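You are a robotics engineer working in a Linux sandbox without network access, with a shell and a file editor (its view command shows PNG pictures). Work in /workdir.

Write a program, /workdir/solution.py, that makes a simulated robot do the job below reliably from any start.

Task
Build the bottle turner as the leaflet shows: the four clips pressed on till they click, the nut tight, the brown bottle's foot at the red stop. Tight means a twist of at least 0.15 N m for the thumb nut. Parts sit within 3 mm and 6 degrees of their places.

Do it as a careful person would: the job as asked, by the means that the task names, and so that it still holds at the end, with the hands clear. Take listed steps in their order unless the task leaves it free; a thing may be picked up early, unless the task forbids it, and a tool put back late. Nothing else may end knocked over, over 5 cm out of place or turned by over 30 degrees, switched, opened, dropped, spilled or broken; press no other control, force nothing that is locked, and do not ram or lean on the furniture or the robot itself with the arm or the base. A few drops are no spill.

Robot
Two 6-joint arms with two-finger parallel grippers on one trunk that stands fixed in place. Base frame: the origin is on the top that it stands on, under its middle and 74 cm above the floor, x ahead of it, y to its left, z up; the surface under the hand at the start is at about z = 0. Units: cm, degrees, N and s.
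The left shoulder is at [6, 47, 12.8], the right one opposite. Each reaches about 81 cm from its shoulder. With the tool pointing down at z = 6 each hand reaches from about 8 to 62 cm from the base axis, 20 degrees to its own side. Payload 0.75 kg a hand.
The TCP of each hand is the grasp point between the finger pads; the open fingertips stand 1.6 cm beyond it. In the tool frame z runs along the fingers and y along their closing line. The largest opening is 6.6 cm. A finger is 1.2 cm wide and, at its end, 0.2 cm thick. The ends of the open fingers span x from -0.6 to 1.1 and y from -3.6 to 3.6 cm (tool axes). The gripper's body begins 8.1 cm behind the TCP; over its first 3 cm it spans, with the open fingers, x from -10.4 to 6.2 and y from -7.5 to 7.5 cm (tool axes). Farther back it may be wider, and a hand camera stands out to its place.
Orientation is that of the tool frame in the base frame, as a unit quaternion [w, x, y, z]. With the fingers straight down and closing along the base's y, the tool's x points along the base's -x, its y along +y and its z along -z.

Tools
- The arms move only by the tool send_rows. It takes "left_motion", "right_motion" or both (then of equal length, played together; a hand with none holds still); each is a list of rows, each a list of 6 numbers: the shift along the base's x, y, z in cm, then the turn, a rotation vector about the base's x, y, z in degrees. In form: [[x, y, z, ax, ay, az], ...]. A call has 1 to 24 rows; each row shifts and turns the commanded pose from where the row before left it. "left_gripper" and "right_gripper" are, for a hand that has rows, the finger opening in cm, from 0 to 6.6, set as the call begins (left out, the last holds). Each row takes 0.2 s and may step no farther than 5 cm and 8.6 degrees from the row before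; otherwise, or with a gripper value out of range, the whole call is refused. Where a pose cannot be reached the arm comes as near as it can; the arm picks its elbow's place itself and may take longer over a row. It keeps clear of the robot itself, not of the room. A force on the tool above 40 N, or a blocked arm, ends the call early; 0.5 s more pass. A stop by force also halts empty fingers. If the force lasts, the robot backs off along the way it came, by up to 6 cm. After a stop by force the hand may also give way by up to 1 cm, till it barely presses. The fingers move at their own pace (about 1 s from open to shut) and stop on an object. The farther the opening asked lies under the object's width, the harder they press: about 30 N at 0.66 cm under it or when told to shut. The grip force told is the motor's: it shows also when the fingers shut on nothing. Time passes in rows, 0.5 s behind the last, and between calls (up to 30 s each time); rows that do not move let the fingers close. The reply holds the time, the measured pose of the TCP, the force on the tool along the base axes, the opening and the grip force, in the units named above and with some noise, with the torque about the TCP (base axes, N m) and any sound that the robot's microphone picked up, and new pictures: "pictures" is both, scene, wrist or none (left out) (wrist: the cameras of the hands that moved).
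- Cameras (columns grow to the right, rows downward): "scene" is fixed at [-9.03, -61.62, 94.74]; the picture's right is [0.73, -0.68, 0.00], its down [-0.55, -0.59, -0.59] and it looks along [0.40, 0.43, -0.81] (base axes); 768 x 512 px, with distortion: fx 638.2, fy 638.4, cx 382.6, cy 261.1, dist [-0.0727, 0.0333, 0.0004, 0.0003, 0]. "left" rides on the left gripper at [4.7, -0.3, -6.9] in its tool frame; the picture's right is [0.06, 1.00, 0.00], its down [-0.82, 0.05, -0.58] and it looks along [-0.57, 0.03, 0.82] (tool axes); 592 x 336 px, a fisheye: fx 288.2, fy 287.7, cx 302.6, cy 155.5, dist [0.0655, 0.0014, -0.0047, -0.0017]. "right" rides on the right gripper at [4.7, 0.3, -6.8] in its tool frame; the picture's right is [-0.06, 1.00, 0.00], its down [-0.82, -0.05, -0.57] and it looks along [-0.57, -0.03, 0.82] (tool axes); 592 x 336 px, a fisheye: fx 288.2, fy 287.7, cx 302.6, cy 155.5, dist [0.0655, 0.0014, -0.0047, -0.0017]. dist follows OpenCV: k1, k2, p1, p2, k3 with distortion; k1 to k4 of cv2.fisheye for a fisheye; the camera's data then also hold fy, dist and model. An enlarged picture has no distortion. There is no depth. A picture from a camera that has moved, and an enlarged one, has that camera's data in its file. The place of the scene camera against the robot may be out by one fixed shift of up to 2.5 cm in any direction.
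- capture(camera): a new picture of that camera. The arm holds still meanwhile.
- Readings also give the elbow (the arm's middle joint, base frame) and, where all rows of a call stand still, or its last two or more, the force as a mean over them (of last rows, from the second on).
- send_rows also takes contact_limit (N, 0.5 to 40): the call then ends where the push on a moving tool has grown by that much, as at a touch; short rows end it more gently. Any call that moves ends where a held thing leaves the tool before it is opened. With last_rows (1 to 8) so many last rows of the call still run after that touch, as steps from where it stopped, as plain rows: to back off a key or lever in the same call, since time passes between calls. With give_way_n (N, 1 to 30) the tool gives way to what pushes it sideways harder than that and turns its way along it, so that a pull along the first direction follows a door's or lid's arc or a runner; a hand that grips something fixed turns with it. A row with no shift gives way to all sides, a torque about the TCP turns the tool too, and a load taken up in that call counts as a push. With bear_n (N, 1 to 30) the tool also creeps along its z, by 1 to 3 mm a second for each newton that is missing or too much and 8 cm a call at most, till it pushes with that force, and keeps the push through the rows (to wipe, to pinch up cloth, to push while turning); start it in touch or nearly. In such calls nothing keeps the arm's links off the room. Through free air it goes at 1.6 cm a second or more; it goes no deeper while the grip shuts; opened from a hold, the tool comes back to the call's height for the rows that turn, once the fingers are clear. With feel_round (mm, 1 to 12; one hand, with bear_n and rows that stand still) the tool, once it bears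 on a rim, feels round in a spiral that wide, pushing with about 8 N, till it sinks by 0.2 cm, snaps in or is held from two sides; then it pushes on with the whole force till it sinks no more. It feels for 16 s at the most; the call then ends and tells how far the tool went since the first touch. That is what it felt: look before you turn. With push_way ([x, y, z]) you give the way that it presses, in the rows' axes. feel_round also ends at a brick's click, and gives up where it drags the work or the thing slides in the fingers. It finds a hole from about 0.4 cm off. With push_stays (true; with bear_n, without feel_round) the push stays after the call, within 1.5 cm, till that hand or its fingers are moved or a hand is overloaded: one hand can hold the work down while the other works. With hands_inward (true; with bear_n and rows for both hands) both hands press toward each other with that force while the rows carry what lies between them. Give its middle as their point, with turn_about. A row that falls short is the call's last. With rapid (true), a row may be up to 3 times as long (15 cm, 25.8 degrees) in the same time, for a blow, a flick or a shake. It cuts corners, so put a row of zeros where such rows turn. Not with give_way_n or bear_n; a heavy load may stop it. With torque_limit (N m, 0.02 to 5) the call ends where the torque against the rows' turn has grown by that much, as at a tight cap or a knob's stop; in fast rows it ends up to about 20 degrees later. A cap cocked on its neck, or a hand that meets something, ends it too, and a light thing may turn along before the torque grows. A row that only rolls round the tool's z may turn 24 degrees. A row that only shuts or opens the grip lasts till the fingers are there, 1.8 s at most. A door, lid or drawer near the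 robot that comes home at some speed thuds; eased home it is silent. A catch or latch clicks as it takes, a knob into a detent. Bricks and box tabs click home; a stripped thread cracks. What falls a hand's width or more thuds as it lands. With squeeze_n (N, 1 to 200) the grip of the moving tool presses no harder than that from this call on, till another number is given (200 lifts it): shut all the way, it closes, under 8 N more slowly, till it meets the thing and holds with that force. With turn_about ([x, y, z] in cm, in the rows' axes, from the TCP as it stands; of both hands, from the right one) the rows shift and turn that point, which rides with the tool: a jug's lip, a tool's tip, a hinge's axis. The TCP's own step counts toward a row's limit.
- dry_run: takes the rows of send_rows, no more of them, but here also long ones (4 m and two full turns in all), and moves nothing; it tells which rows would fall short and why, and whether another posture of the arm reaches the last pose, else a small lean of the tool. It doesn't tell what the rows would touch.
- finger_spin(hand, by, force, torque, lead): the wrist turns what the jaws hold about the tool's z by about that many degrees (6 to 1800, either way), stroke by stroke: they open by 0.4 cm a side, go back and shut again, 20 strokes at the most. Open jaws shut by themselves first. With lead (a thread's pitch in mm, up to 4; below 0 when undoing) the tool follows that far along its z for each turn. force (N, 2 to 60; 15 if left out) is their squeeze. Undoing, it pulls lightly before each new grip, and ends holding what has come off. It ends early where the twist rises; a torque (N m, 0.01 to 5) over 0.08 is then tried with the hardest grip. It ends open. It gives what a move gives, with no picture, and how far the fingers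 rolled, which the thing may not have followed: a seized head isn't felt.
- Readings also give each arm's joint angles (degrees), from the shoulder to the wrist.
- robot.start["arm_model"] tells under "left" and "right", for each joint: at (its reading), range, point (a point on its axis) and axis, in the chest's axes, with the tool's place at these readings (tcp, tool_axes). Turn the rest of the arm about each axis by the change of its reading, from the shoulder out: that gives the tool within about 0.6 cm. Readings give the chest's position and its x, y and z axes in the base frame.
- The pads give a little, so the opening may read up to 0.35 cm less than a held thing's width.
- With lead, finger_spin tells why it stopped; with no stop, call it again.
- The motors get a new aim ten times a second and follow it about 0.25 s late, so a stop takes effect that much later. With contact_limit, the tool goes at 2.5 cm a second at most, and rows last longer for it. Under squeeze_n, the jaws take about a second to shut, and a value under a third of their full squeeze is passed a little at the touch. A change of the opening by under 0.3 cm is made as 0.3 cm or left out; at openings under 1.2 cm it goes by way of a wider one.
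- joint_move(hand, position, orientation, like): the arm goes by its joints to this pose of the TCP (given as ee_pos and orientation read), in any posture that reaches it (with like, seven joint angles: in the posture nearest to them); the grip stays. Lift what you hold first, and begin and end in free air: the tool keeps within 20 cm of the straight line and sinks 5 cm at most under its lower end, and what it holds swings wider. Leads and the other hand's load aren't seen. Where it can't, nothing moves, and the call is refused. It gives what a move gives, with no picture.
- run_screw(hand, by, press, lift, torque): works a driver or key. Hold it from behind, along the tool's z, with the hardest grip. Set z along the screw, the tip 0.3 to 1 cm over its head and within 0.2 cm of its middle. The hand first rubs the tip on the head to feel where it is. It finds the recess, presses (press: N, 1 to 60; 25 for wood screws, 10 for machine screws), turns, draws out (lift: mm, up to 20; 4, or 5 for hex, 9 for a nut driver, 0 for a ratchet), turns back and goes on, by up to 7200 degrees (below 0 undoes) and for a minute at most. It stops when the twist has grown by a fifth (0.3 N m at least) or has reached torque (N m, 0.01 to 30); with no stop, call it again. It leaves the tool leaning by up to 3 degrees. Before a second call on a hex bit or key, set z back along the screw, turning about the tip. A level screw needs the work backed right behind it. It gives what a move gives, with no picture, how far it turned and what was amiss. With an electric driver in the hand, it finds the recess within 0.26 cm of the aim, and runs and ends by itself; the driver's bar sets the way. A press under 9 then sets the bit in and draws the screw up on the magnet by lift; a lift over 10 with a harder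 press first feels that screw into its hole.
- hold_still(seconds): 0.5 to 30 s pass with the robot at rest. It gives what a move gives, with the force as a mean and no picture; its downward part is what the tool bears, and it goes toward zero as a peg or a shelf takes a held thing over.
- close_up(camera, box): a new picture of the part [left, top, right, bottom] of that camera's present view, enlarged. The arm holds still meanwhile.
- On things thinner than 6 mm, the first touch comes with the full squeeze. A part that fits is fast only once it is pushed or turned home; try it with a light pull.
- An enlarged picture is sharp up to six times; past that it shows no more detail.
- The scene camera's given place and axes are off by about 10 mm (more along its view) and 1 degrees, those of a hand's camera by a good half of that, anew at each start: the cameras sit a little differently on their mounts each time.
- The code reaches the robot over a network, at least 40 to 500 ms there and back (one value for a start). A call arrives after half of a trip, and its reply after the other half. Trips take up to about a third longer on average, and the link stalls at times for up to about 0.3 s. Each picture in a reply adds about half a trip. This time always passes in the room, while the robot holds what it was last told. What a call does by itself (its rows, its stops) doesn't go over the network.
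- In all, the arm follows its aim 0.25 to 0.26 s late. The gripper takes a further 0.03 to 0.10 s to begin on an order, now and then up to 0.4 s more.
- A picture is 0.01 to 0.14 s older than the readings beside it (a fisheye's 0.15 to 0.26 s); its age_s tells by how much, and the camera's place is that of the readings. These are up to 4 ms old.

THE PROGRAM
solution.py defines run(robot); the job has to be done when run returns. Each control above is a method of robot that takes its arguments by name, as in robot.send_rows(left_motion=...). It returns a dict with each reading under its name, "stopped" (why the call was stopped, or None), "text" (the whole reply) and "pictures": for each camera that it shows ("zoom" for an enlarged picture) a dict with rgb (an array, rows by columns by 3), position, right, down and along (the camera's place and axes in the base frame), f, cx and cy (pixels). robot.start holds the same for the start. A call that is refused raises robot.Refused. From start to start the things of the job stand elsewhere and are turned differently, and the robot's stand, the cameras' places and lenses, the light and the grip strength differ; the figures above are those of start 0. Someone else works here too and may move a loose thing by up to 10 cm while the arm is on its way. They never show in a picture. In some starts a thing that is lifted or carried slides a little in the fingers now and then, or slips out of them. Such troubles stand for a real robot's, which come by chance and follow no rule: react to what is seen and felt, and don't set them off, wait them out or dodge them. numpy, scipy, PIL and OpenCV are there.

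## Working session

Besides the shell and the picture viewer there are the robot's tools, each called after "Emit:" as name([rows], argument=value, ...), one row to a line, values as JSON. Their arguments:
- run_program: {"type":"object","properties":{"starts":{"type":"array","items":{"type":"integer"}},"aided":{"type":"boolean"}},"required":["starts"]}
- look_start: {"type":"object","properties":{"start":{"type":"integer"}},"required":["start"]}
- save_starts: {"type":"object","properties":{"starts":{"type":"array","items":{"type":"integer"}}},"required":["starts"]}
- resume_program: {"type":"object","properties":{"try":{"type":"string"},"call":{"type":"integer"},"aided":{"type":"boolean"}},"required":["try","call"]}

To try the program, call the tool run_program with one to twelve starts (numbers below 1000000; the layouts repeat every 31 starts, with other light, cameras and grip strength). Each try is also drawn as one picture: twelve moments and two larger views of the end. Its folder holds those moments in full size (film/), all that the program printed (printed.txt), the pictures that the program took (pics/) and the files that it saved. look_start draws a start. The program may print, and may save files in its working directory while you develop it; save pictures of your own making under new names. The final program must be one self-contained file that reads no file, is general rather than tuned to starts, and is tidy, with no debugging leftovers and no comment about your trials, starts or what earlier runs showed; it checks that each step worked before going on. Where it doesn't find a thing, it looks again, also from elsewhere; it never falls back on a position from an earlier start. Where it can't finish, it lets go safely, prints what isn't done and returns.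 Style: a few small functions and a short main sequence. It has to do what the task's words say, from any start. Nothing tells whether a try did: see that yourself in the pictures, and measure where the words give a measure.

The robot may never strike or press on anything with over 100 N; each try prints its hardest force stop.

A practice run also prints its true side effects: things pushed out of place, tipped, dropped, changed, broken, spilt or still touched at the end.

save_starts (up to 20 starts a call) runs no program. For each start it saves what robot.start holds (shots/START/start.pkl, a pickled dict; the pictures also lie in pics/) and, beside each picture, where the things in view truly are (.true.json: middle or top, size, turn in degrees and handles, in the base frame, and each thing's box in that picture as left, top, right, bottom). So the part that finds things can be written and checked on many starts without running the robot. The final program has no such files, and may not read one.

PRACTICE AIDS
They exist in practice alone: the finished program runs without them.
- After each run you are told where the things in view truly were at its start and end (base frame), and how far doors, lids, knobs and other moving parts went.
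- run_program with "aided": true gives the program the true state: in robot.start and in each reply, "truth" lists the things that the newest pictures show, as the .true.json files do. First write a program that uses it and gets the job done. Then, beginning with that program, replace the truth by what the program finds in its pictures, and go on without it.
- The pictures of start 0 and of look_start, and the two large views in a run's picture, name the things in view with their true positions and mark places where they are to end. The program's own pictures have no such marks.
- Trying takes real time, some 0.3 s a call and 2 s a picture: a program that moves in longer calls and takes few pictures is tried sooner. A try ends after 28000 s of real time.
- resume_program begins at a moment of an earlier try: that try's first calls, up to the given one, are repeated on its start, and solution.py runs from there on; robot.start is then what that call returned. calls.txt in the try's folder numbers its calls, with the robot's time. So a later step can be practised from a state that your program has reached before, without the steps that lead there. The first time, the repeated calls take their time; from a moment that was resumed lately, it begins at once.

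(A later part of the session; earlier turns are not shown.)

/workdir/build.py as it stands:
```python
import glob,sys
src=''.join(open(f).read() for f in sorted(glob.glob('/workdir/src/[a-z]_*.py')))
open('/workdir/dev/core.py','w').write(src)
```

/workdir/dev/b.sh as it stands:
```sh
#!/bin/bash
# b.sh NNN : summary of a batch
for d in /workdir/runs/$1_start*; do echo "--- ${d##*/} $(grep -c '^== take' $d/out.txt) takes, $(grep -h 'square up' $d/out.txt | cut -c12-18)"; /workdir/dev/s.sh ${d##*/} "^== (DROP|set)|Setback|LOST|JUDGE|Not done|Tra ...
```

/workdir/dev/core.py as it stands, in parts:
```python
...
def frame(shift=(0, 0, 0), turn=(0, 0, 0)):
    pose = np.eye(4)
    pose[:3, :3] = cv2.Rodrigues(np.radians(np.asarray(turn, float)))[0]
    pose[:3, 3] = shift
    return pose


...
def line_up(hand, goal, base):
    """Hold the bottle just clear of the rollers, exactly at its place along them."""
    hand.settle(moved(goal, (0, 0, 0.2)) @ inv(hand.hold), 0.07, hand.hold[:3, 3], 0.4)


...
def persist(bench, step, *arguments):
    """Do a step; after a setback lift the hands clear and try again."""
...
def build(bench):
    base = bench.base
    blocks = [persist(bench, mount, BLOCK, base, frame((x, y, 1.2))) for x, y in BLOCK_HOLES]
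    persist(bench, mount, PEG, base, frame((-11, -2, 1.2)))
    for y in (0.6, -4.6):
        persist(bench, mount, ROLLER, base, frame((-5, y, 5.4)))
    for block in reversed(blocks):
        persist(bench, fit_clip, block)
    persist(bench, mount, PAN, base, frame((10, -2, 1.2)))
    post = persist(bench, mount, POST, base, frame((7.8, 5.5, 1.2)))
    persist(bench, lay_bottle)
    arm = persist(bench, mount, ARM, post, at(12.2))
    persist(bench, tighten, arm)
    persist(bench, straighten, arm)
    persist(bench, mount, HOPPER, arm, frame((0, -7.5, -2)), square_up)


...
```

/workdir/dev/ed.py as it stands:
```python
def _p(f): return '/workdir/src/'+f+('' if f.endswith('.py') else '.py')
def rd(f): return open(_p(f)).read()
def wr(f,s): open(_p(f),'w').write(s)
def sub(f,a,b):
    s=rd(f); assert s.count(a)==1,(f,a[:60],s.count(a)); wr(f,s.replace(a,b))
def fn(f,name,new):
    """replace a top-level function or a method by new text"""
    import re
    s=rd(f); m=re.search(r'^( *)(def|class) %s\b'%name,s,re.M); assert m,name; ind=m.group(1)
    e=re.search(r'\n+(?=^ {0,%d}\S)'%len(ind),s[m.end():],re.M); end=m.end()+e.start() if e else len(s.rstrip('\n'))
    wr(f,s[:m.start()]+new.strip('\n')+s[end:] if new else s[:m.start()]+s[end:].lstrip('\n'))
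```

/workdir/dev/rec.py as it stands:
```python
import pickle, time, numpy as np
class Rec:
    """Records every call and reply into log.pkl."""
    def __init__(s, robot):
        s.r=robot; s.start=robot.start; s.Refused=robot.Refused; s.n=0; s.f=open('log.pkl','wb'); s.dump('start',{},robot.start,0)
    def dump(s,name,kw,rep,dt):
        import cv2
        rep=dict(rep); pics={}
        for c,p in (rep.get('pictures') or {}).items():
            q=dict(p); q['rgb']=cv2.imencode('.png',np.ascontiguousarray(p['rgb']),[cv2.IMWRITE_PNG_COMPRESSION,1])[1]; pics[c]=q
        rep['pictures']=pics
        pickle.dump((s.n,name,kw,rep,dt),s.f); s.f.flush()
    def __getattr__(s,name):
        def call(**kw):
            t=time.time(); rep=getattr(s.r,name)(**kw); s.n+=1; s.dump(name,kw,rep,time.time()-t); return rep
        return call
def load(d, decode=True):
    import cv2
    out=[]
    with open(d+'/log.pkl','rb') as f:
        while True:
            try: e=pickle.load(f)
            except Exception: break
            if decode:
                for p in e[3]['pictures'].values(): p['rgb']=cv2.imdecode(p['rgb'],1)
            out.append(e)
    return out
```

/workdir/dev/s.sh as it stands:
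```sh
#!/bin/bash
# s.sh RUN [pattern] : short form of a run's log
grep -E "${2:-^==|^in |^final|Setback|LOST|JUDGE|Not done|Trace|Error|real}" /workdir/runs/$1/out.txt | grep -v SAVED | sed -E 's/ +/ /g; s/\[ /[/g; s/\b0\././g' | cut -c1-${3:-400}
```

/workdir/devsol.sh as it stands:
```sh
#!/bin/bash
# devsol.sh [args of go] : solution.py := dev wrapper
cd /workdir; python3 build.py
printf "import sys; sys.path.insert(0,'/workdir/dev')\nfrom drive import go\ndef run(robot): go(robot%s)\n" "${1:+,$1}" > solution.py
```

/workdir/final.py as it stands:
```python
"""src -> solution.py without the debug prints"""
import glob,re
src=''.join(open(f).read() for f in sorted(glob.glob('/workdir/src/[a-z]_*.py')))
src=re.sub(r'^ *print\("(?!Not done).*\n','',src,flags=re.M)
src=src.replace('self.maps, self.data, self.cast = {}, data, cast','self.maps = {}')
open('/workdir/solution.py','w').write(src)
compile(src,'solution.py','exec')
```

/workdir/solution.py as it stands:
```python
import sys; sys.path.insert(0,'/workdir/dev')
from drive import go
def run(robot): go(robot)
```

```bash
cd /workdir && dev/b.sh 075; grep -h JUDGE runs/075_*/out.txt; cd dev; python3 c34.py 075; for s in 414 418; do grep -n -B9 -A3 "Setback" ../runs/075_start$s/out.txt | sed -E 's/ +/ /g; s/\[ /[/g; s/\b0\././g' | cut -c1-170 | head -60; done
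```

```text
--- 075_start414 19 takes,  0.2085
Setback: the clip can't be brought to its place as it is held.
== set down clip [16. -9. .]
Setback: the clip needs another grip.
== set down clip [16. . .]
JUDGE(mm) 15 arm -1,-2,-1 y-1 t1; hopp -1,-1,-1 t1; 
--- 075_start418 20 takes,  -0.150
Setback: a clip didn't click.
Setback: the clip isn't where it was.
== set down clip [16. 9. .]
JUDGE(mm) 15 arm -0,-2,-1 y-1 t1; hopp -1,-3,-1 t1 !!; 
--- 075_start420 20 takes,  0.1518
== set down clip [16. 27. .]
JUDGE(mm) 15 arm -1,-1,-1 y-1 t1; hopp -2,-1,-1 t1; 
--- 075_start423 17 takes,  0.1186
JUDGE(mm) 15 roll 1,-3,-0 y0 t54 !!; arm 0,-2,-1 y0 t1; hopp 0,-1,-1 t1; clip 0,3,0 y1 t4 !!; 
JUDGE(mm) 15 bloc -1,-1,0 y0 t0; bloc -0,-0,0 y0 t1; bloc -1,-1,0 y0 t0; bloc -0,1,0 y0 t1; roll -1,1,0 y0 t13; roll -1,-2,0 y0 t13; bott -1,0,0 y1 t1; peg -1,-0,0 t0; post -1,-1,0 y0 t1; arm -1,-2,-1 y-1 t1; hopp -1,-1,-1 t1; pan -1,0,0 y0 t0; clip -1,-1,-0 y0 t0; clip -0,1,-0 y0 t1; clip -0,-1,-0 y0 t1
JUDGE(mm) 15 bloc -1,0,0 y0 t0; bloc -0,-1,0 y0 t1; bloc -0,1,0 y0 t0; bloc -1,0,0 y0 t3; roll 1,2,0 y0 t14; roll 1,-2,0 y0 t10; bott -0,1,0 y0 t5; peg 0,0,0 t0; post 0,-1,0 y0 t1; arm -0,-2,-1 y-1 t1; hopp -1,-3,-1 t1 !!; pan -1,0,0 y0 t0; clip -1,2,0 y-1 t3; clip -1,0,-0 y0 t0; clip -0,1,-0 y0 t0
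JUDGE(mm) 15 bloc -0,-1,-0 y0 t0; bloc -0,-1,-0 y1 t0; bloc 1,-0,-0 y0 t1; bloc -0,2,1 y1 t4; roll 2,1,-0 y1 t7; roll 1,-2,-0 y0 t10; bott -0,-0,0 y1 t3; peg 0,-1,-0 t0; post -1,-1,-0 y0 t1; arm -1,-1,-1 y-1 t1; hopp -2,-1,-1 t1; pan -1,2,-0 y0 t0; clip 1,-0,-1 y1 t1; clip -0,3,0 y1 t4; clip -0,-1,-1 y0 t0
JUDGE(mm) 15 bloc 1,-2,-0 y0 t2; bloc 1,1,1 y1 t4; bloc 0,-1,-0 y1 t0; bloc 1,-1,1 y0 t4; roll 0,1,-0 y1 t11; roll 1,-3,-0 y0 t54 !!; bott 1,-0,-1 y1 t8; peg 0,-1,-0 t0; post -0,-1,-0 y0 t1; arm 0,-2,-1 y0 t1; hopp 0,-1,-1 t1; pan 0,1,-0 y1 t0; clip 0,-1,-1 y0 t0; clip 0,3,0 y1 t4 !!; clip 0,-2,0 y1 t4
start414 | A -2.7 -2.7 -2.7 -0.7 -0.7 -0.7 -0.7 -0.7 -0.7 -0.7 -0.7 | B -0.4 -0.4 -1.4 -1.4 -1.4 -1.4 -1.4 -1.4 -1.4 -1.4 -1.4
start418 | A -0.6 -0.6 -0.6  0.3  0.3  1.3  1.3  0.5  0.5  0.5  0.6 | B  1.2  1.2  0.2  0.2  0.0  0.0  0.0  0.0  1.0  0.9  0.9
start420 | A  1.9  1.9  1.9  1.9  1.9  1.9  1.9  1.9  1.9  1.9  1.9 | B  1.8  1.8  0.8  0.8  1.8  1.8  1.8  1.8  1.8  1.8  0.8
start423 | A  0.3  0.3  0.3 -0.7 -0.7  0.3  0.3  0.3  0.1  0.2  0.2 | B  0.8  0.8 -0.1 -0.1  0.9  0.9  0.9  0.9  0.9  1.0  1.0
A 8:-0.3±1.7 9:-0.3±1.7 10:-0.3±1.7 11:0.2±1.1 12:0.2±1.1 13:0.7±1.0 14:0.7±1.0 15:0.5±0.9 16:0.4±0.9 17:0.5±0.9 19:0.5±0.9
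B 8:0.8±0.8 9:0.8±0.8 10:-0.1±0.8 11:-0.1±0.8 12:0.3±1.2 13:0.3±1.2 14:0.3±1.2 15:0.3±1.2 16:0.6±1.2 17:0.6±1.2 19:0.3±1.0
354-grip 2.76 [.05 .09 . .26 .1 -.07]
355-== insert clip effort .8 379
356-held .57 .58 323 [-.04 -.08 -.16 -. -6.49 .46] 
357-base .99 .98 .39 .03 [-.05 .04 -.02 -.02 .14 -.01]
358-host 1.00 .78 117 .03 [-.02 .01 .06 .05 -.3 -.02]
359- hover [.03 -.13 2.97 .09 -.18 -.22]
360-held .54 .52 323 [-.05 -. -.06 -.34 -3.32 1.13] 
361-base .99 .98 .31 .03 [.03 -.02 -. -.13 .14 -.08]
362-host 1.00 .75 124 .03 [-.03 .01 .07 .12 -.29 -.22]
363:Setback: the clip can't be brought to its place as it is held.
364-== insert clip effort inf 386
365-== set down clip [16. -9. .]
366-held .52 .53 319 [.01 -. .09 .6 2.25 -.95] 
367- settle 1 [-.02 .07 .14]
368- sink 0 [.01 -.05 .28 -.04 .11 -.24] [3.1, -15.2, -2.7] 
369- sink 0 [-.03 -.09 .08 -.07 -.06 -.18] [.8, -4.5, 4.0] 
370:Setback: the clip needs another grip.
371-== take clip right cost .8 lean 0 2.9 4.5 [16. -9. .] 374.4 396
372-see .92 .70 250 [-.15 .39 -.01 .19 -. .07]
373- settle 1 [.1 .15 -.04]
288-== press left cost 1.9 lean 18 319
289-base 1.00 .99 .35 .03 [. .03 .03 -.23 -.03 .08]
290-host .54 .51 269 .03 [.06 .01 -.03 -.05 -1.62 .73]
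291-base 1.00 .99 .29 .04 [-.03 .02 .04 -.24 .02 .01]
292-host .72 .57 294 .03 [.09 -. -.09 .31 -.79 .65]
293- touch [.15 -.08 .12 -.32 -.63 .25]
294- press 8 [-.08 .06 -.02] [.06 .21 -.36] [1.0, -2.0, 4.7] 
295- press 16 [-.05 -.01 -.05] [.24 .24 -.12] [-3.9, 8.1, 10.0] 
296- press 22 [-.19 .58 .01] [.72 .43 -.22] [1.2, -2.2, 5.8] 
297:Setback: a clip didn't click.
298-== press left cost 1.9 lean 18 333
299-base 1.00 .99 .36 .03 [.01 -. .04 -.2 -.01 -. ]
300-host .69 .52 273 .03 [.08 -.05 .02 -.01 -2.19 .12]
--
345-base .99 .98 .24 .04 [-.02 -.03 .01 -.27 -.09 -.01]
346-host .77 .60 292 .03 [.09 . -.04 .21 -1.58 .01]
347- touch [.26 . .06 .1 -.5 -.16]
348- press 8 [-.03 .05 .01] [.08 .06 -.17] [5.3, -7.3, 8.2] 
349- press 16 [-.06 .13 -.02] [.4 .05 -.32] [-6.1, 6.9, 9.6] 
350- press 22 [-.05 .06 -.13] [.71 .54 -.47] [-5.2, 8.5, 12.2] heard: snap
351-== SAVED 386 11 fit_clip 601.0 386.3
352-== take clip left cost 2.1 lean 24 2.9 4.5 [28.2 16.85 . ] 601.0 386
353-see .00 .01 275 [-.1 .01 -. . .02 .11]
354:Setback: the clip isn't where it was.
355-scan left 57.5 [82, 83]
356-== take clip right cost 1.2 lean 18 2.9 4.5 [18.95 13.64 . ] 386.3 393
357-see .78 .68 274 [.07 .26 -.04 .09 -.01 .01]
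```

```bash
cd /workdir/dev && python3 - <<'E'
from ed import *
sub('j_main','persist(bench, mount, ROLLER, base, frame((-5, y, 5.4)))','persist(bench, mount, ROLLER, base, frame((-5, y, 5.4)), line_up)')
sub('i_work','"""Hold the bottle just clear of the rollers, exactly at its place along them."""','"""Hold a load that has play along its axis just clear of its seat, exactly at its place."""')
E
cd .. && ./devsol.sh "stop=13" && cat solution.py
```

```text
import sys; sys.path.insert(0,'/workdir/dev')
from drive import go
def run(robot): go(robot,stop=13)
```

Emit:
run_program(starts=[414,420,424,425,426,427,428,429], aided=true)

```text
start 414: the program ran to its end; ended at 773 s after 501 calls; force stops 0; side effects: none; picture: runs/076_start414/film.png
truly, at the start (base frame, cm): turner base middle [32.4, -8.8, 2.3], turned -86.0 degrees; bearing block middle [18.4, 37.7, 2.5], turned -64.0 degrees; bearing block middle [29.6, 26.9, 2.5], turned -97.0 degrees; bearing block middle [30.9, 23.4, 2.5], turned -117.0 degrees; bearing block middle [41.7, 11.6, 2.5], turned -104.0 degrees; roller middle [49.7, 27.2, 2.3], turned -94.0 degrees; roller middle [56.1, 26.8, 2.3], turned -94.0 degrees; small brown bottle middle [55.2, -43.2, 3.7], turned -62.0 degrees; stop peg middle [36.7, -37.4, 4.7], turned 89.0 degrees; hopper post middle [36.6, -44.1, 7.2], turned -91.0 degrees; hopper arm middle [27.2, -33.1, 0.6], turned 171.0 degrees; sand hopper middle [36.4, -51.9, 3.7], turned 89.0 degrees; catch pan middle [18.5, -26.7, 1.5], turned -84.0 degrees; bearing clip middle [29.9, 36.3, 0.7], turned -110.0 degrees; bearing clip middle [15.3, 29.1, 0.7], turned -74.0 degrees; bearing clip middle [17.8, 25.4, 0.7], turned -105.0 degrees
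truly, at the end (base frame, cm): turner base middle [32.4, -8.8, 2.3], turned -86.0 degrees; bearing block middle [26.8, 4.3, 3.7], turned -86.0 degrees; bearing block middle [28.0, -12.5, 3.7], turned -86.0 degrees; bearing block middle [32.0, 4.6, 3.7], turned -86.0 degrees; bearing block middle [33.2, -12.1, 3.7], turned -86.0 degrees; roller middle [32.6, -3.6, 5.4], turned -86.0 degrees; roller middle [27.4, -4.0, 5.4], turned 94.0 degrees; small brown bottle middle [55.2, -43.2, 3.7], turned -62.0 degrees; stop peg middle [29.6, 2.1, 5.4], turned 102.0 degrees; hopper post middle [36.5, -44.1, 7.2], turned -91.0 degrees; hopper arm middle [27.2, -33.1, 0.6], turned 171.0 degrees; sand hopper middle [36.4, -51.9, 3.7], turned 89.0 degrees; catch pan middle [18.5, -26.7, 1.5], turned -84.0 degrees; bearing clip middle [32.0, 4.6, 6.0], turned 94.0 degrees; bearing clip middle [33.2, -12.1, 6.0], turned -86.0 degrees; bearing clip middle [28.0, -12.5, 6.0], turned 92.0 degrees

start 420: the program ran to its end; ended at 670 s after 453 calls; force stops 0; side effects: none; picture: runs/076_start420/film.png
truly, at the start (base frame, cm): turner base middle [33.5, 7.7, 2.3], turned -91.0 degrees; bearing block middle [32.1, 50.0, 2.5], turned -121.0 degrees; bearing block middle [32.8, 42.5, 2.5], turned -119.0 degrees; bearing block middle [30.3, 33.4, 2.5], turned -75.0 degrees; bearing block middle [28.4, 28.5, 2.5], turned -60.0 degrees; roller middle [42.2, 39.3, 2.3], turned -83.0 degrees; roller middle [48.5, 40.1, 2.3], turned -83.0 degrees; small brown bottle middle [48.2, -34.1, 3.7], turned -70.0 degrees; stop peg middle [35.6, -23.3, 4.7], turned 79.0 degrees; hopper post middle [34.3, -29.8, 7.2], turned -101.0 degrees; hopper arm middle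 [18.3, -32.1, 0.6], turned -175.0 degrees; sand hopper middle [32.9, -37.5, 3.7], turned 79.0 degrees; catch pan middle [13.9, -9.8, 1.5], turned -113.0 degrees; bearing clip middle [31.1, 36.9, 0.7], turned -97.0 degrees; bearing clip middle [19.0, 39.1, 0.7], turned -120.0 degrees; bearing clip middle [18.5, 27.1, 0.7], turned -89.0 degrees
truly, at the end (base frame, cm): turner base middle [33.5, 7.7, 2.3], turned -91.0 degrees; bearing block middle [29.0, 21.1, 3.7], turned -90.0 degrees; bearing block middle [34.2, 21.1, 3.7], turned -90.0 degrees; bearing block middle [28.9, 4.3, 3.7], turned -90.0 degrees; bearing block middle [34.0, 4.3, 3.7], turned -91.0 degrees; roller middle [34.1, 12.6, 5.4], turned -91.0 degrees; roller middle [28.9, 12.7, 5.4], turned -91.0 degrees; small brown bottle middle [48.2, -34.1, 3.7], turned -70.0 degrees; stop peg middle [31.6, 18.7, 5.4], turned 171.0 degrees; hopper post middle [34.3, -29.9, 7.2], turned -101.0 degrees; hopper arm middle [18.3, -32.1, 0.6], turned -175.0 degrees; sand hopper middle [32.8, -37.5, 3.7], turned 79.0 degrees; catch pan middle [13.9, -9.8, 1.5], turned -113.0 degrees; bearing clip middle [28.9, 4.3, 6.0], turned -89.0 degrees; bearing clip middle [34.0, 4.3, 6.0], turned 90.0 degrees; bearing clip middle [29.0, 21.1, 6.0], turned -90.0 degrees

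start 424: the program ran to its end; ended at 820 s after 499 calls; force stops 0; side effects: none; picture: runs/076_start424/film.png
truly, at the start (base frame, cm): turner base middle [35.8, -3.5, 2.3], turned -79.0 degrees; bearing block middle [30.7, 40.1, 2.5], turned -60.0 degrees; bearing block middle [30.4, 33.2, 2.5], turned -113.0 degrees; bearing block middle [24.7, 26.6, 2.5], turned -94.0 degrees; bearing block middle [18.5, 7.0, 2.5], turned -59.0 degrees; roller middle [37.4, 28.3, 2.3], turned -90.0 degrees; roller middle [43.8, 28.3, 2.3], turned -90.0 degrees; small brown bottle middle [51.7, -44.9, 3.7], turned -126.0 degrees; stop peg middle [36.1, -35.3, 4.7], turned 90.0 degrees; hopper post middle [36.1, -42.0, 7.2], turned -90.0 degrees; hopper arm middle [25.4, -44.0, 0.6], turned -179.0 degrees; sand hopper middle [36.2, -49.8, 3.7], turned 90.0 degrees; catch pan middle [17.1, -23.5, 1.5], turned -102.0 degrees; bearing clip middle [17.5, 33.7, 0.7], turned -110.0 degrees; bearing clip middle [23.9, 31.4, 0.7], turned -70.0 degrees; bearing clip middle [20.3, 12.1, 0.7], turned -110.0 degrees
truly, at the end (base frame, cm): turner base middle [35.8, -3.6, 2.3], turned -79.0 degrees; bearing block middle [31.9, -7.7, 3.7], turned -79.0 degrees; bearing block middle [28.8, 8.8, 3.7], turned -79.0 degrees; bearing block middle [33.9, 9.7, 3.7], turned -79.0 degrees; bearing block middle [37.0, -6.8, 3.7], turned -79.0 degrees; roller middle [35.4, 1.5, 5.4], turned -80.0 degrees; roller middle [30.3, 0.5, 5.4], turned -79.0 degrees; small brown bottle middle [51.7, -44.9, 3.7], turned -126.0 degrees; stop peg middle [31.8, 6.9, 5.4], turned 149.0 degrees; hopper post middle [36.1, -42.0, 7.2], turned -90.0 degrees; hopper arm middle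 [25.4, -44.0, 0.6], turned -179.0 degrees; sand hopper middle [36.1, -49.8, 3.7], turned 90.0 degrees; catch pan middle [17.1, -23.5, 1.5], turned -102.0 degrees; bearing clip middle [31.9, -7.7, 6.0], turned 102.0 degrees; bearing clip middle [37.0, -6.8, 6.0], turned 100.0 degrees; bearing clip middle [33.9, 9.7, 6.0], turned -79.0 degrees

start 425: the program ran to its end; ended at 754 s after 475 calls; force stops 0; side effects: none; picture: runs/076_start425/film.png
truly, at the start (base frame, cm): turner base middle [34.6, 11.5, 2.3], turned -88.0 degrees; bearing block middle [18.8, 47.1, 2.5], turned -99.0 degrees; bearing block middle [28.4, 46.9, 2.5], turned -107.0 degrees; bearing block middle [23.6, 30.6, 2.5], turned -81.0 degrees; bearing block middle [27.8, 34.1, 2.5], turned -117.0 degrees; roller middle [40.1, 41.9, 2.3], turned -99.0 degrees; roller middle [46.4, 40.9, 2.3], turned -99.0 degrees; small brown bottle middle [48.7, -26.5, 3.7], turned -112.0 degrees; stop peg middle [34.5, -17.9, 4.7], turned 85.0 degrees; hopper post middle [33.9, -24.6, 7.2], turned -95.0 degrees; hopper arm middle [25.0, -26.7, 0.6], turned 171.0 degrees; sand hopper middle [33.2, -32.4, 3.7], turned 85.0 degrees; catch pan middle [21.4, -7.6, 1.5], turned -89.0 degrees; bearing clip middle [23.1, 53.8, 0.7], turned -99.0 degrees; bearing clip middle [30.1, 50.8, 0.7], turned -104.0 degrees; bearing clip middle [21.3, 42.2, 0.7], turned -89.0 degrees
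truly, at the end (base frame, cm): turner base middle [34.6, 11.5, 2.3], turned -88.0 degrees; bearing block middle [29.6, 24.8, 3.7], turned -88.0 degrees; bearing block middle [35.3, 8.1, 3.7], turned -88.0 degrees; bearing block middle [30.1, 8.0, 3.7], turned -88.0 degrees; bearing block middle [34.7, 24.9, 3.7], turned -88.0 degrees; roller middle [35.1, 16.7, 5.4], turned 92.0 degrees; roller middle [29.8, 16.4, 5.4], turned 92.0 degrees; small brown bottle middle [48.7, -26.5, 3.7], turned -112.0 degrees; stop peg middle [32.2, 22.5, 5.4], turned 141.0 degrees; hopper post middle [33.9, -24.6, 7.2], turned -95.0 degrees; hopper arm middle [25.0, -26.7, 0.6], turned 171.0 degrees; sand hopper middle [33.2, -32.4, 3.7], turned 85.0 degrees; catch pan middle [21.4, -7.6, 1.5], turned -89.0 degrees; bearing clip middle [30.1, 8.0, 6.0], turned 92.0 degrees; bearing clip middle [34.7, 24.9, 6.0], turned 91.0 degrees; bearing clip middle [35.3, 8.1, 6.0], turned 92.0 degrees

start 426: the program ran to its end; ended at 838 s after 468 calls; force stops 0; side effects: none; picture: runs/076_start426/film.png
truly, at the start (base frame, cm): turner base middle [29.0, 4.9, 2.3], turned -99.0 degrees; bearing block middle [18.0, 36.8, 2.5], turned -116.0 degrees; bearing block middle [28.6, 36.9, 2.5], turned -93.0 degrees; bearing block middle [31.6, 33.1, 2.5], turned -92.0 degrees; bearing block middle [33.9, 24.4, 2.5], turned -92.0 degrees; roller middle [43.3, 36.1, 2.3], turned -78.0 degrees; roller middle [49.6, 37.4, 2.3], turned -78.0 degrees; small brown bottle middle [43.6, -28.3, 3.7], turned -95.0 degrees; stop peg middle [34.5, -25.1, 4.7], turned 87.0 degrees; hopper post middle [34.1, -31.8, 7.2], turned -93.0 degrees; hopper arm middle [24.0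, -34.7, 0.6], turned 171.0 degrees; sand hopper middle [33.7, -39.6, 3.7], turned 87.0 degrees; catch pan middle [20.2, -21.8, 1.5], turned -67.0 degrees; bearing clip middle [20.7, 47.9, 0.7], turned -56.0 degrees; bearing clip middle [23.4, 38.9, 0.7], turned -85.0 degrees; bearing clip middle [12.9, 28.6, 0.7], turned -111.0 degrees
truly, at the end (base frame, cm): turner base middle [29.0, 4.9, 2.3], turned -99.0 degrees; bearing block middle [26.5, 18.9, 3.7], turned -99.0 degrees; bearing block middle [31.7, 18.1, 3.7], turned -99.0 degrees; bearing block middle [23.9, 2.3, 3.7], turned -99.0 degrees; bearing block middle [29.1, 1.4, 3.7], turned -99.0 degrees; roller middle [30.4, 9.8, 5.4], turned -99.0 degrees; roller middle [25.2, 10.5, 5.4], turned -99.0 degrees; small brown bottle middle [43.6, -28.3, 3.7], turned -95.0 degrees; stop peg middle [28.7, 16.1, 5.4], turned -171.0 degrees; hopper post middle [34.1, -31.8, 7.2], turned -93.0 degrees; hopper arm middle [24.0, -34.7, 0.6], turned 171.0 degrees; sand hopper middle [33.7, -39.6, 3.7], turned 87.0 degrees; catch pan middle [20.2, -21.8, 1.5], turned -67.0 degrees; bearing clip middle [29.1, 1.4, 6.0], turned -100.0 degrees; bearing clip middle [23.9, 2.3, 6.0], turned -99.0 degrees; bearing clip middle [31.7, 18.1, 6.0], turned -100.0 degrees

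start 427: the program ran to its end; ended at 834 s after 476 calls; force stops 0; side effects: none; picture: runs/076_start427/film.png
truly, at the start (base frame, cm): turner base middle [35.2, -3.2, 2.3], turned -78.0 degrees; bearing block middle [28.6, 37.8, 2.5], turned -107.0 degrees; bearing block middle [30.5, 31.9, 2.5], turned -101.0 degrees; bearing block middle [19.5, 25.2, 2.5], turned -70.0 degrees; bearing block middle [17.5, 5.1, 2.5], turned -124.0 degrees; roller middle [41.0, 32.1, 2.3], turned -119.0 degrees; roller middle [46.6, 29.0, 2.3], turned -119.0 degrees; small brown bottle middle [57.9, -40.1, 3.7], turned -54.0 degrees; stop peg middle [34.9, -35.3, 4.7], turned 91.0 degrees; hopper post middle [35.1, -42.0, 7.2], turned -89.0 degrees; hopper arm middle [25.4, -48.7, 0.6], turned 171.0 degrees; sand hopper middle [35.3, -49.8, 3.7], turned 91.0 degrees; catch pan middle [20.9, -27.8, 1.5], turned -57.0 degrees; bearing clip middle [14.3, 30.6, 0.7], turned -109.0 degrees; bearing clip middle [26.2, 27.8, 0.7], turned -119.0 degrees; bearing clip middle [30.7, 18.5, 0.7], turned -93.0 degrees
truly, at the end (base frame, cm): turner base middle [35.2, -3.2, 2.3], turned -78.0 degrees; bearing block middle [27.9, 8.9, 3.7], turned -78.0 degrees; bearing block middle [31.5, -7.5, 3.7], turned -78.0 degrees; bearing block middle [32.9, 10.0, 3.7], turned -78.0 degrees; bearing block middle [36.5, -6.4, 3.7], turned -78.0 degrees; roller middle [29.7, 0.8, 5.4], turned 102.0 degrees; roller middle [34.7, 1.8, 5.4], turned 103.0 degrees; small brown bottle middle [57.9, -40.1, 3.7], turned -54.0 degrees; stop peg middle [30.9, 7.1, 5.4], turned 157.0 degrees; hopper post middle [35.1, -42.0, 7.2], turned -89.0 degrees; hopper arm middle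 [25.4, -48.7, 0.6], turned 171.0 degrees; sand hopper middle [35.3, -49.8, 3.7], turned 91.0 degrees; catch pan middle [20.9, -27.8, 1.5], turned -57.0 degrees; bearing clip middle [36.5, -6.4, 6.0], turned 102.0 degrees; bearing clip middle [31.5, -7.5, 6.0], turned -77.0 degrees; bearing clip middle [32.9, 10.0, 6.0], turned -77.0 degrees

start 428: the program ran to its end; ended at 708 s after 458 calls; force stops 0; side effects: none; picture: runs/076_start428/film.png
truly, at the start (base frame, cm): turner base middle [36.2, 6.9, 2.3], turned -65.0 degrees; bearing block middle [30.7, 46.4, 2.5], turned -60.0 degrees; bearing block middle [19.3, 41.2, 2.5], turned -116.0 degrees; bearing block middle [28.4, 36.9, 2.5], turned -125.0 degrees; bearing block middle [29.4, 29.1, 2.5], turned -86.0 degrees; roller middle [39.7, 37.8, 2.3], turned -75.0 degrees; roller middle [45.9, 39.5, 2.3], turned -75.0 degrees; small brown bottle middle [54.1, -31.9, 3.7], turned -83.0 degrees; stop peg middle [34.1, -19.4, 4.7], turned 95.0 degrees; hopper post middle [34.7, -26.1, 7.2], turned -85.0 degrees; hopper arm middle [27.0, -37.9, 0.6], turned -176.0 degrees; sand hopper middle [35.4, -33.8, 3.7], turned 95.0 degrees; catch pan middle [14.8, -15.1, 1.5], turned -121.0 degrees; bearing clip middle [18.0, 46.4, 0.7], turned -57.0 degrees; bearing clip middle [31.3, 32.6, 0.7], turned -85.0 degrees; bearing clip middle [20.2, 35.5, 0.7], turned -117.0 degrees
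truly, at the end (base frame, cm): turner base middle [36.2, 6.9, 2.3], turned -65.0 degrees; bearing block middle [33.4, 1.8, 3.7], turned -65.0 degrees; bearing block middle [26.4, 17.2, 3.7], turned -66.0 degrees; bearing block middle [31.1, 19.3, 3.7], turned 114.0 degrees; bearing block middle [38.1, 4.0, 3.7], turned -66.0 degrees; roller middle [34.6, 11.7, 5.4], turned -66.0 degrees; roller middle [29.9, 9.4, 5.4], turned -66.0 degrees; small brown bottle middle [54.1, -31.9, 3.7], turned -83.0 degrees; stop peg middle [29.8, 16.0, 5.4], turned 171.0 degrees; hopper post middle [34.6, -26.2, 7.2], turned -84.0 degrees; hopper arm middle [27.0, -37.9, 0.6], turned -176.0 degrees; sand hopper middle [35.4, -33.9, 3.7], turned 96.0 degrees; catch pan middle [14.8, -15.1, 1.5], turned -121.0 degrees; bearing clip middle [38.1, 4.0, 6.0], turned 115.0 degrees; bearing clip middle [31.1, 19.3, 6.0], turned -67.0 degrees; bearing clip middle [33.4, 1.8, 6.0], turned 114.0 degrees

start 429: the program ran to its end; ended at 786 s after 481 calls; force stops 0; side effects: none; picture: runs/076_start429/film.png
truly, at the start (base frame, cm): turner base middle [36.8, 4.5, 2.3], turned -104.0 degrees; bearing block middle [30.2, 50.4, 2.5], turned -88.0 degrees; bearing block middle [32.0, 43.5, 2.5], turned -92.0 degrees; bearing block middle [32.7, 34.5, 2.5], turned -104.0 degrees; bearing block middle [17.4, 24.7, 2.5], turned -84.0 degrees; roller middle [47.1, 38.0, 2.3], turned -78.0 degrees; roller middle [53.4, 39.3, 2.3], turned -78.0 degrees; small brown bottle middle [50.7, -32.2, 3.7], turned -126.0 degrees; stop peg middle [33.8, -20.7, 4.7], turned 89.0 degrees; hopper post middle [33.7, -27.4, 7.2], turned -91.0 degrees; hopper arm middle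 [23.2, -32.2, 0.6], turned -146.0 degrees; sand hopper middle [33.6, -35.2, 3.7], turned 89.0 degrees; catch pan middle [18.5, -12.5, 1.5], turned -70.0 degrees; bearing clip middle [23.2, 48.6, 0.7], turned -86.0 degrees; bearing clip middle [15.0, 36.5, 0.7], turned -77.0 degrees; bearing clip middle [12.7, 23.3, 0.7], turned -118.0 degrees
truly, at the end (base frame, cm): turner base middle [36.8, 4.5, 2.3], turned -104.0 degrees; bearing block middle [36.5, 1.1, 3.7], turned -104.0 degrees; bearing block middle [31.5, 2.3, 3.7], turned -104.0 degrees; bearing block middle [40.6, 17.4, 3.7], turned -104.0 degrees; bearing block middle [35.5, 18.7, 3.7], turned -104.0 degrees; roller middle [38.6, 9.2, 5.4], turned -104.0 degrees; roller middle [33.5, 10.4, 5.4], turned -104.0 degrees; small brown bottle middle [50.7, -32.2, 3.7], turned -126.0 degrees; stop peg middle [37.5, 15.6, 5.4], turned 140.0 degrees; hopper post middle [33.6, -27.5, 7.2], turned -90.0 degrees; hopper arm middle [23.2, -32.2, 0.6], turned -146.0 degrees; sand hopper middle [33.6, -35.3, 3.7], turned 90.0 degrees; catch pan middle [18.5, -12.5, 1.5], turned -70.0 degrees; bearing clip middle [36.5, 1.1, 6.0], turned -103.0 degrees; bearing clip middle [31.5, 2.3, 6.0], turned 76.0 degrees; bearing clip middle [40.6, 17.4, 6.0], turned -105.0 degrees
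```

```bash
cd /workdir && python3 final.py; wc -l solution.py; awk 'length>130' solution.py; grep -n "print(" solution.py; python3 -m pyflakes solution.py 2>/dev/null | head; diff tmp/solution_073.py solution.py
```

```text
1643 solution.py
1604:            print(f"Setback: {setback}.")
1640:        print(f"Not done: {reason}. Still to fit:", ", ".join(thing.kind.name for thing in bench.loose(*STOCK)))
442c442
< ROLLER = Kind("roller", turned("black", [(2.65, -7.6), (2.8, -7.52), (2.8, 7.52), (2.65, 7.6)], ALONG_X),
---
> ROLLER = Kind("roller", turned("black", [(2.65, -7.5), (2.8, -7.42), (2.8, 7.42), (2.65, 7.5)], ALONG_X),
1459c1459
<     """Hold the bottle just clear of the rollers, exactly at its place along them."""
---
>     """Hold a load that has play along its axis just clear of its seat, exactly at its place."""
1614c1614
<         persist(bench, mount, ROLLER, base, frame((-5, y, 5.4)))
---
>         persist(bench, mount, ROLLER, base, frame((-5, y, 5.4)), line_up)
```

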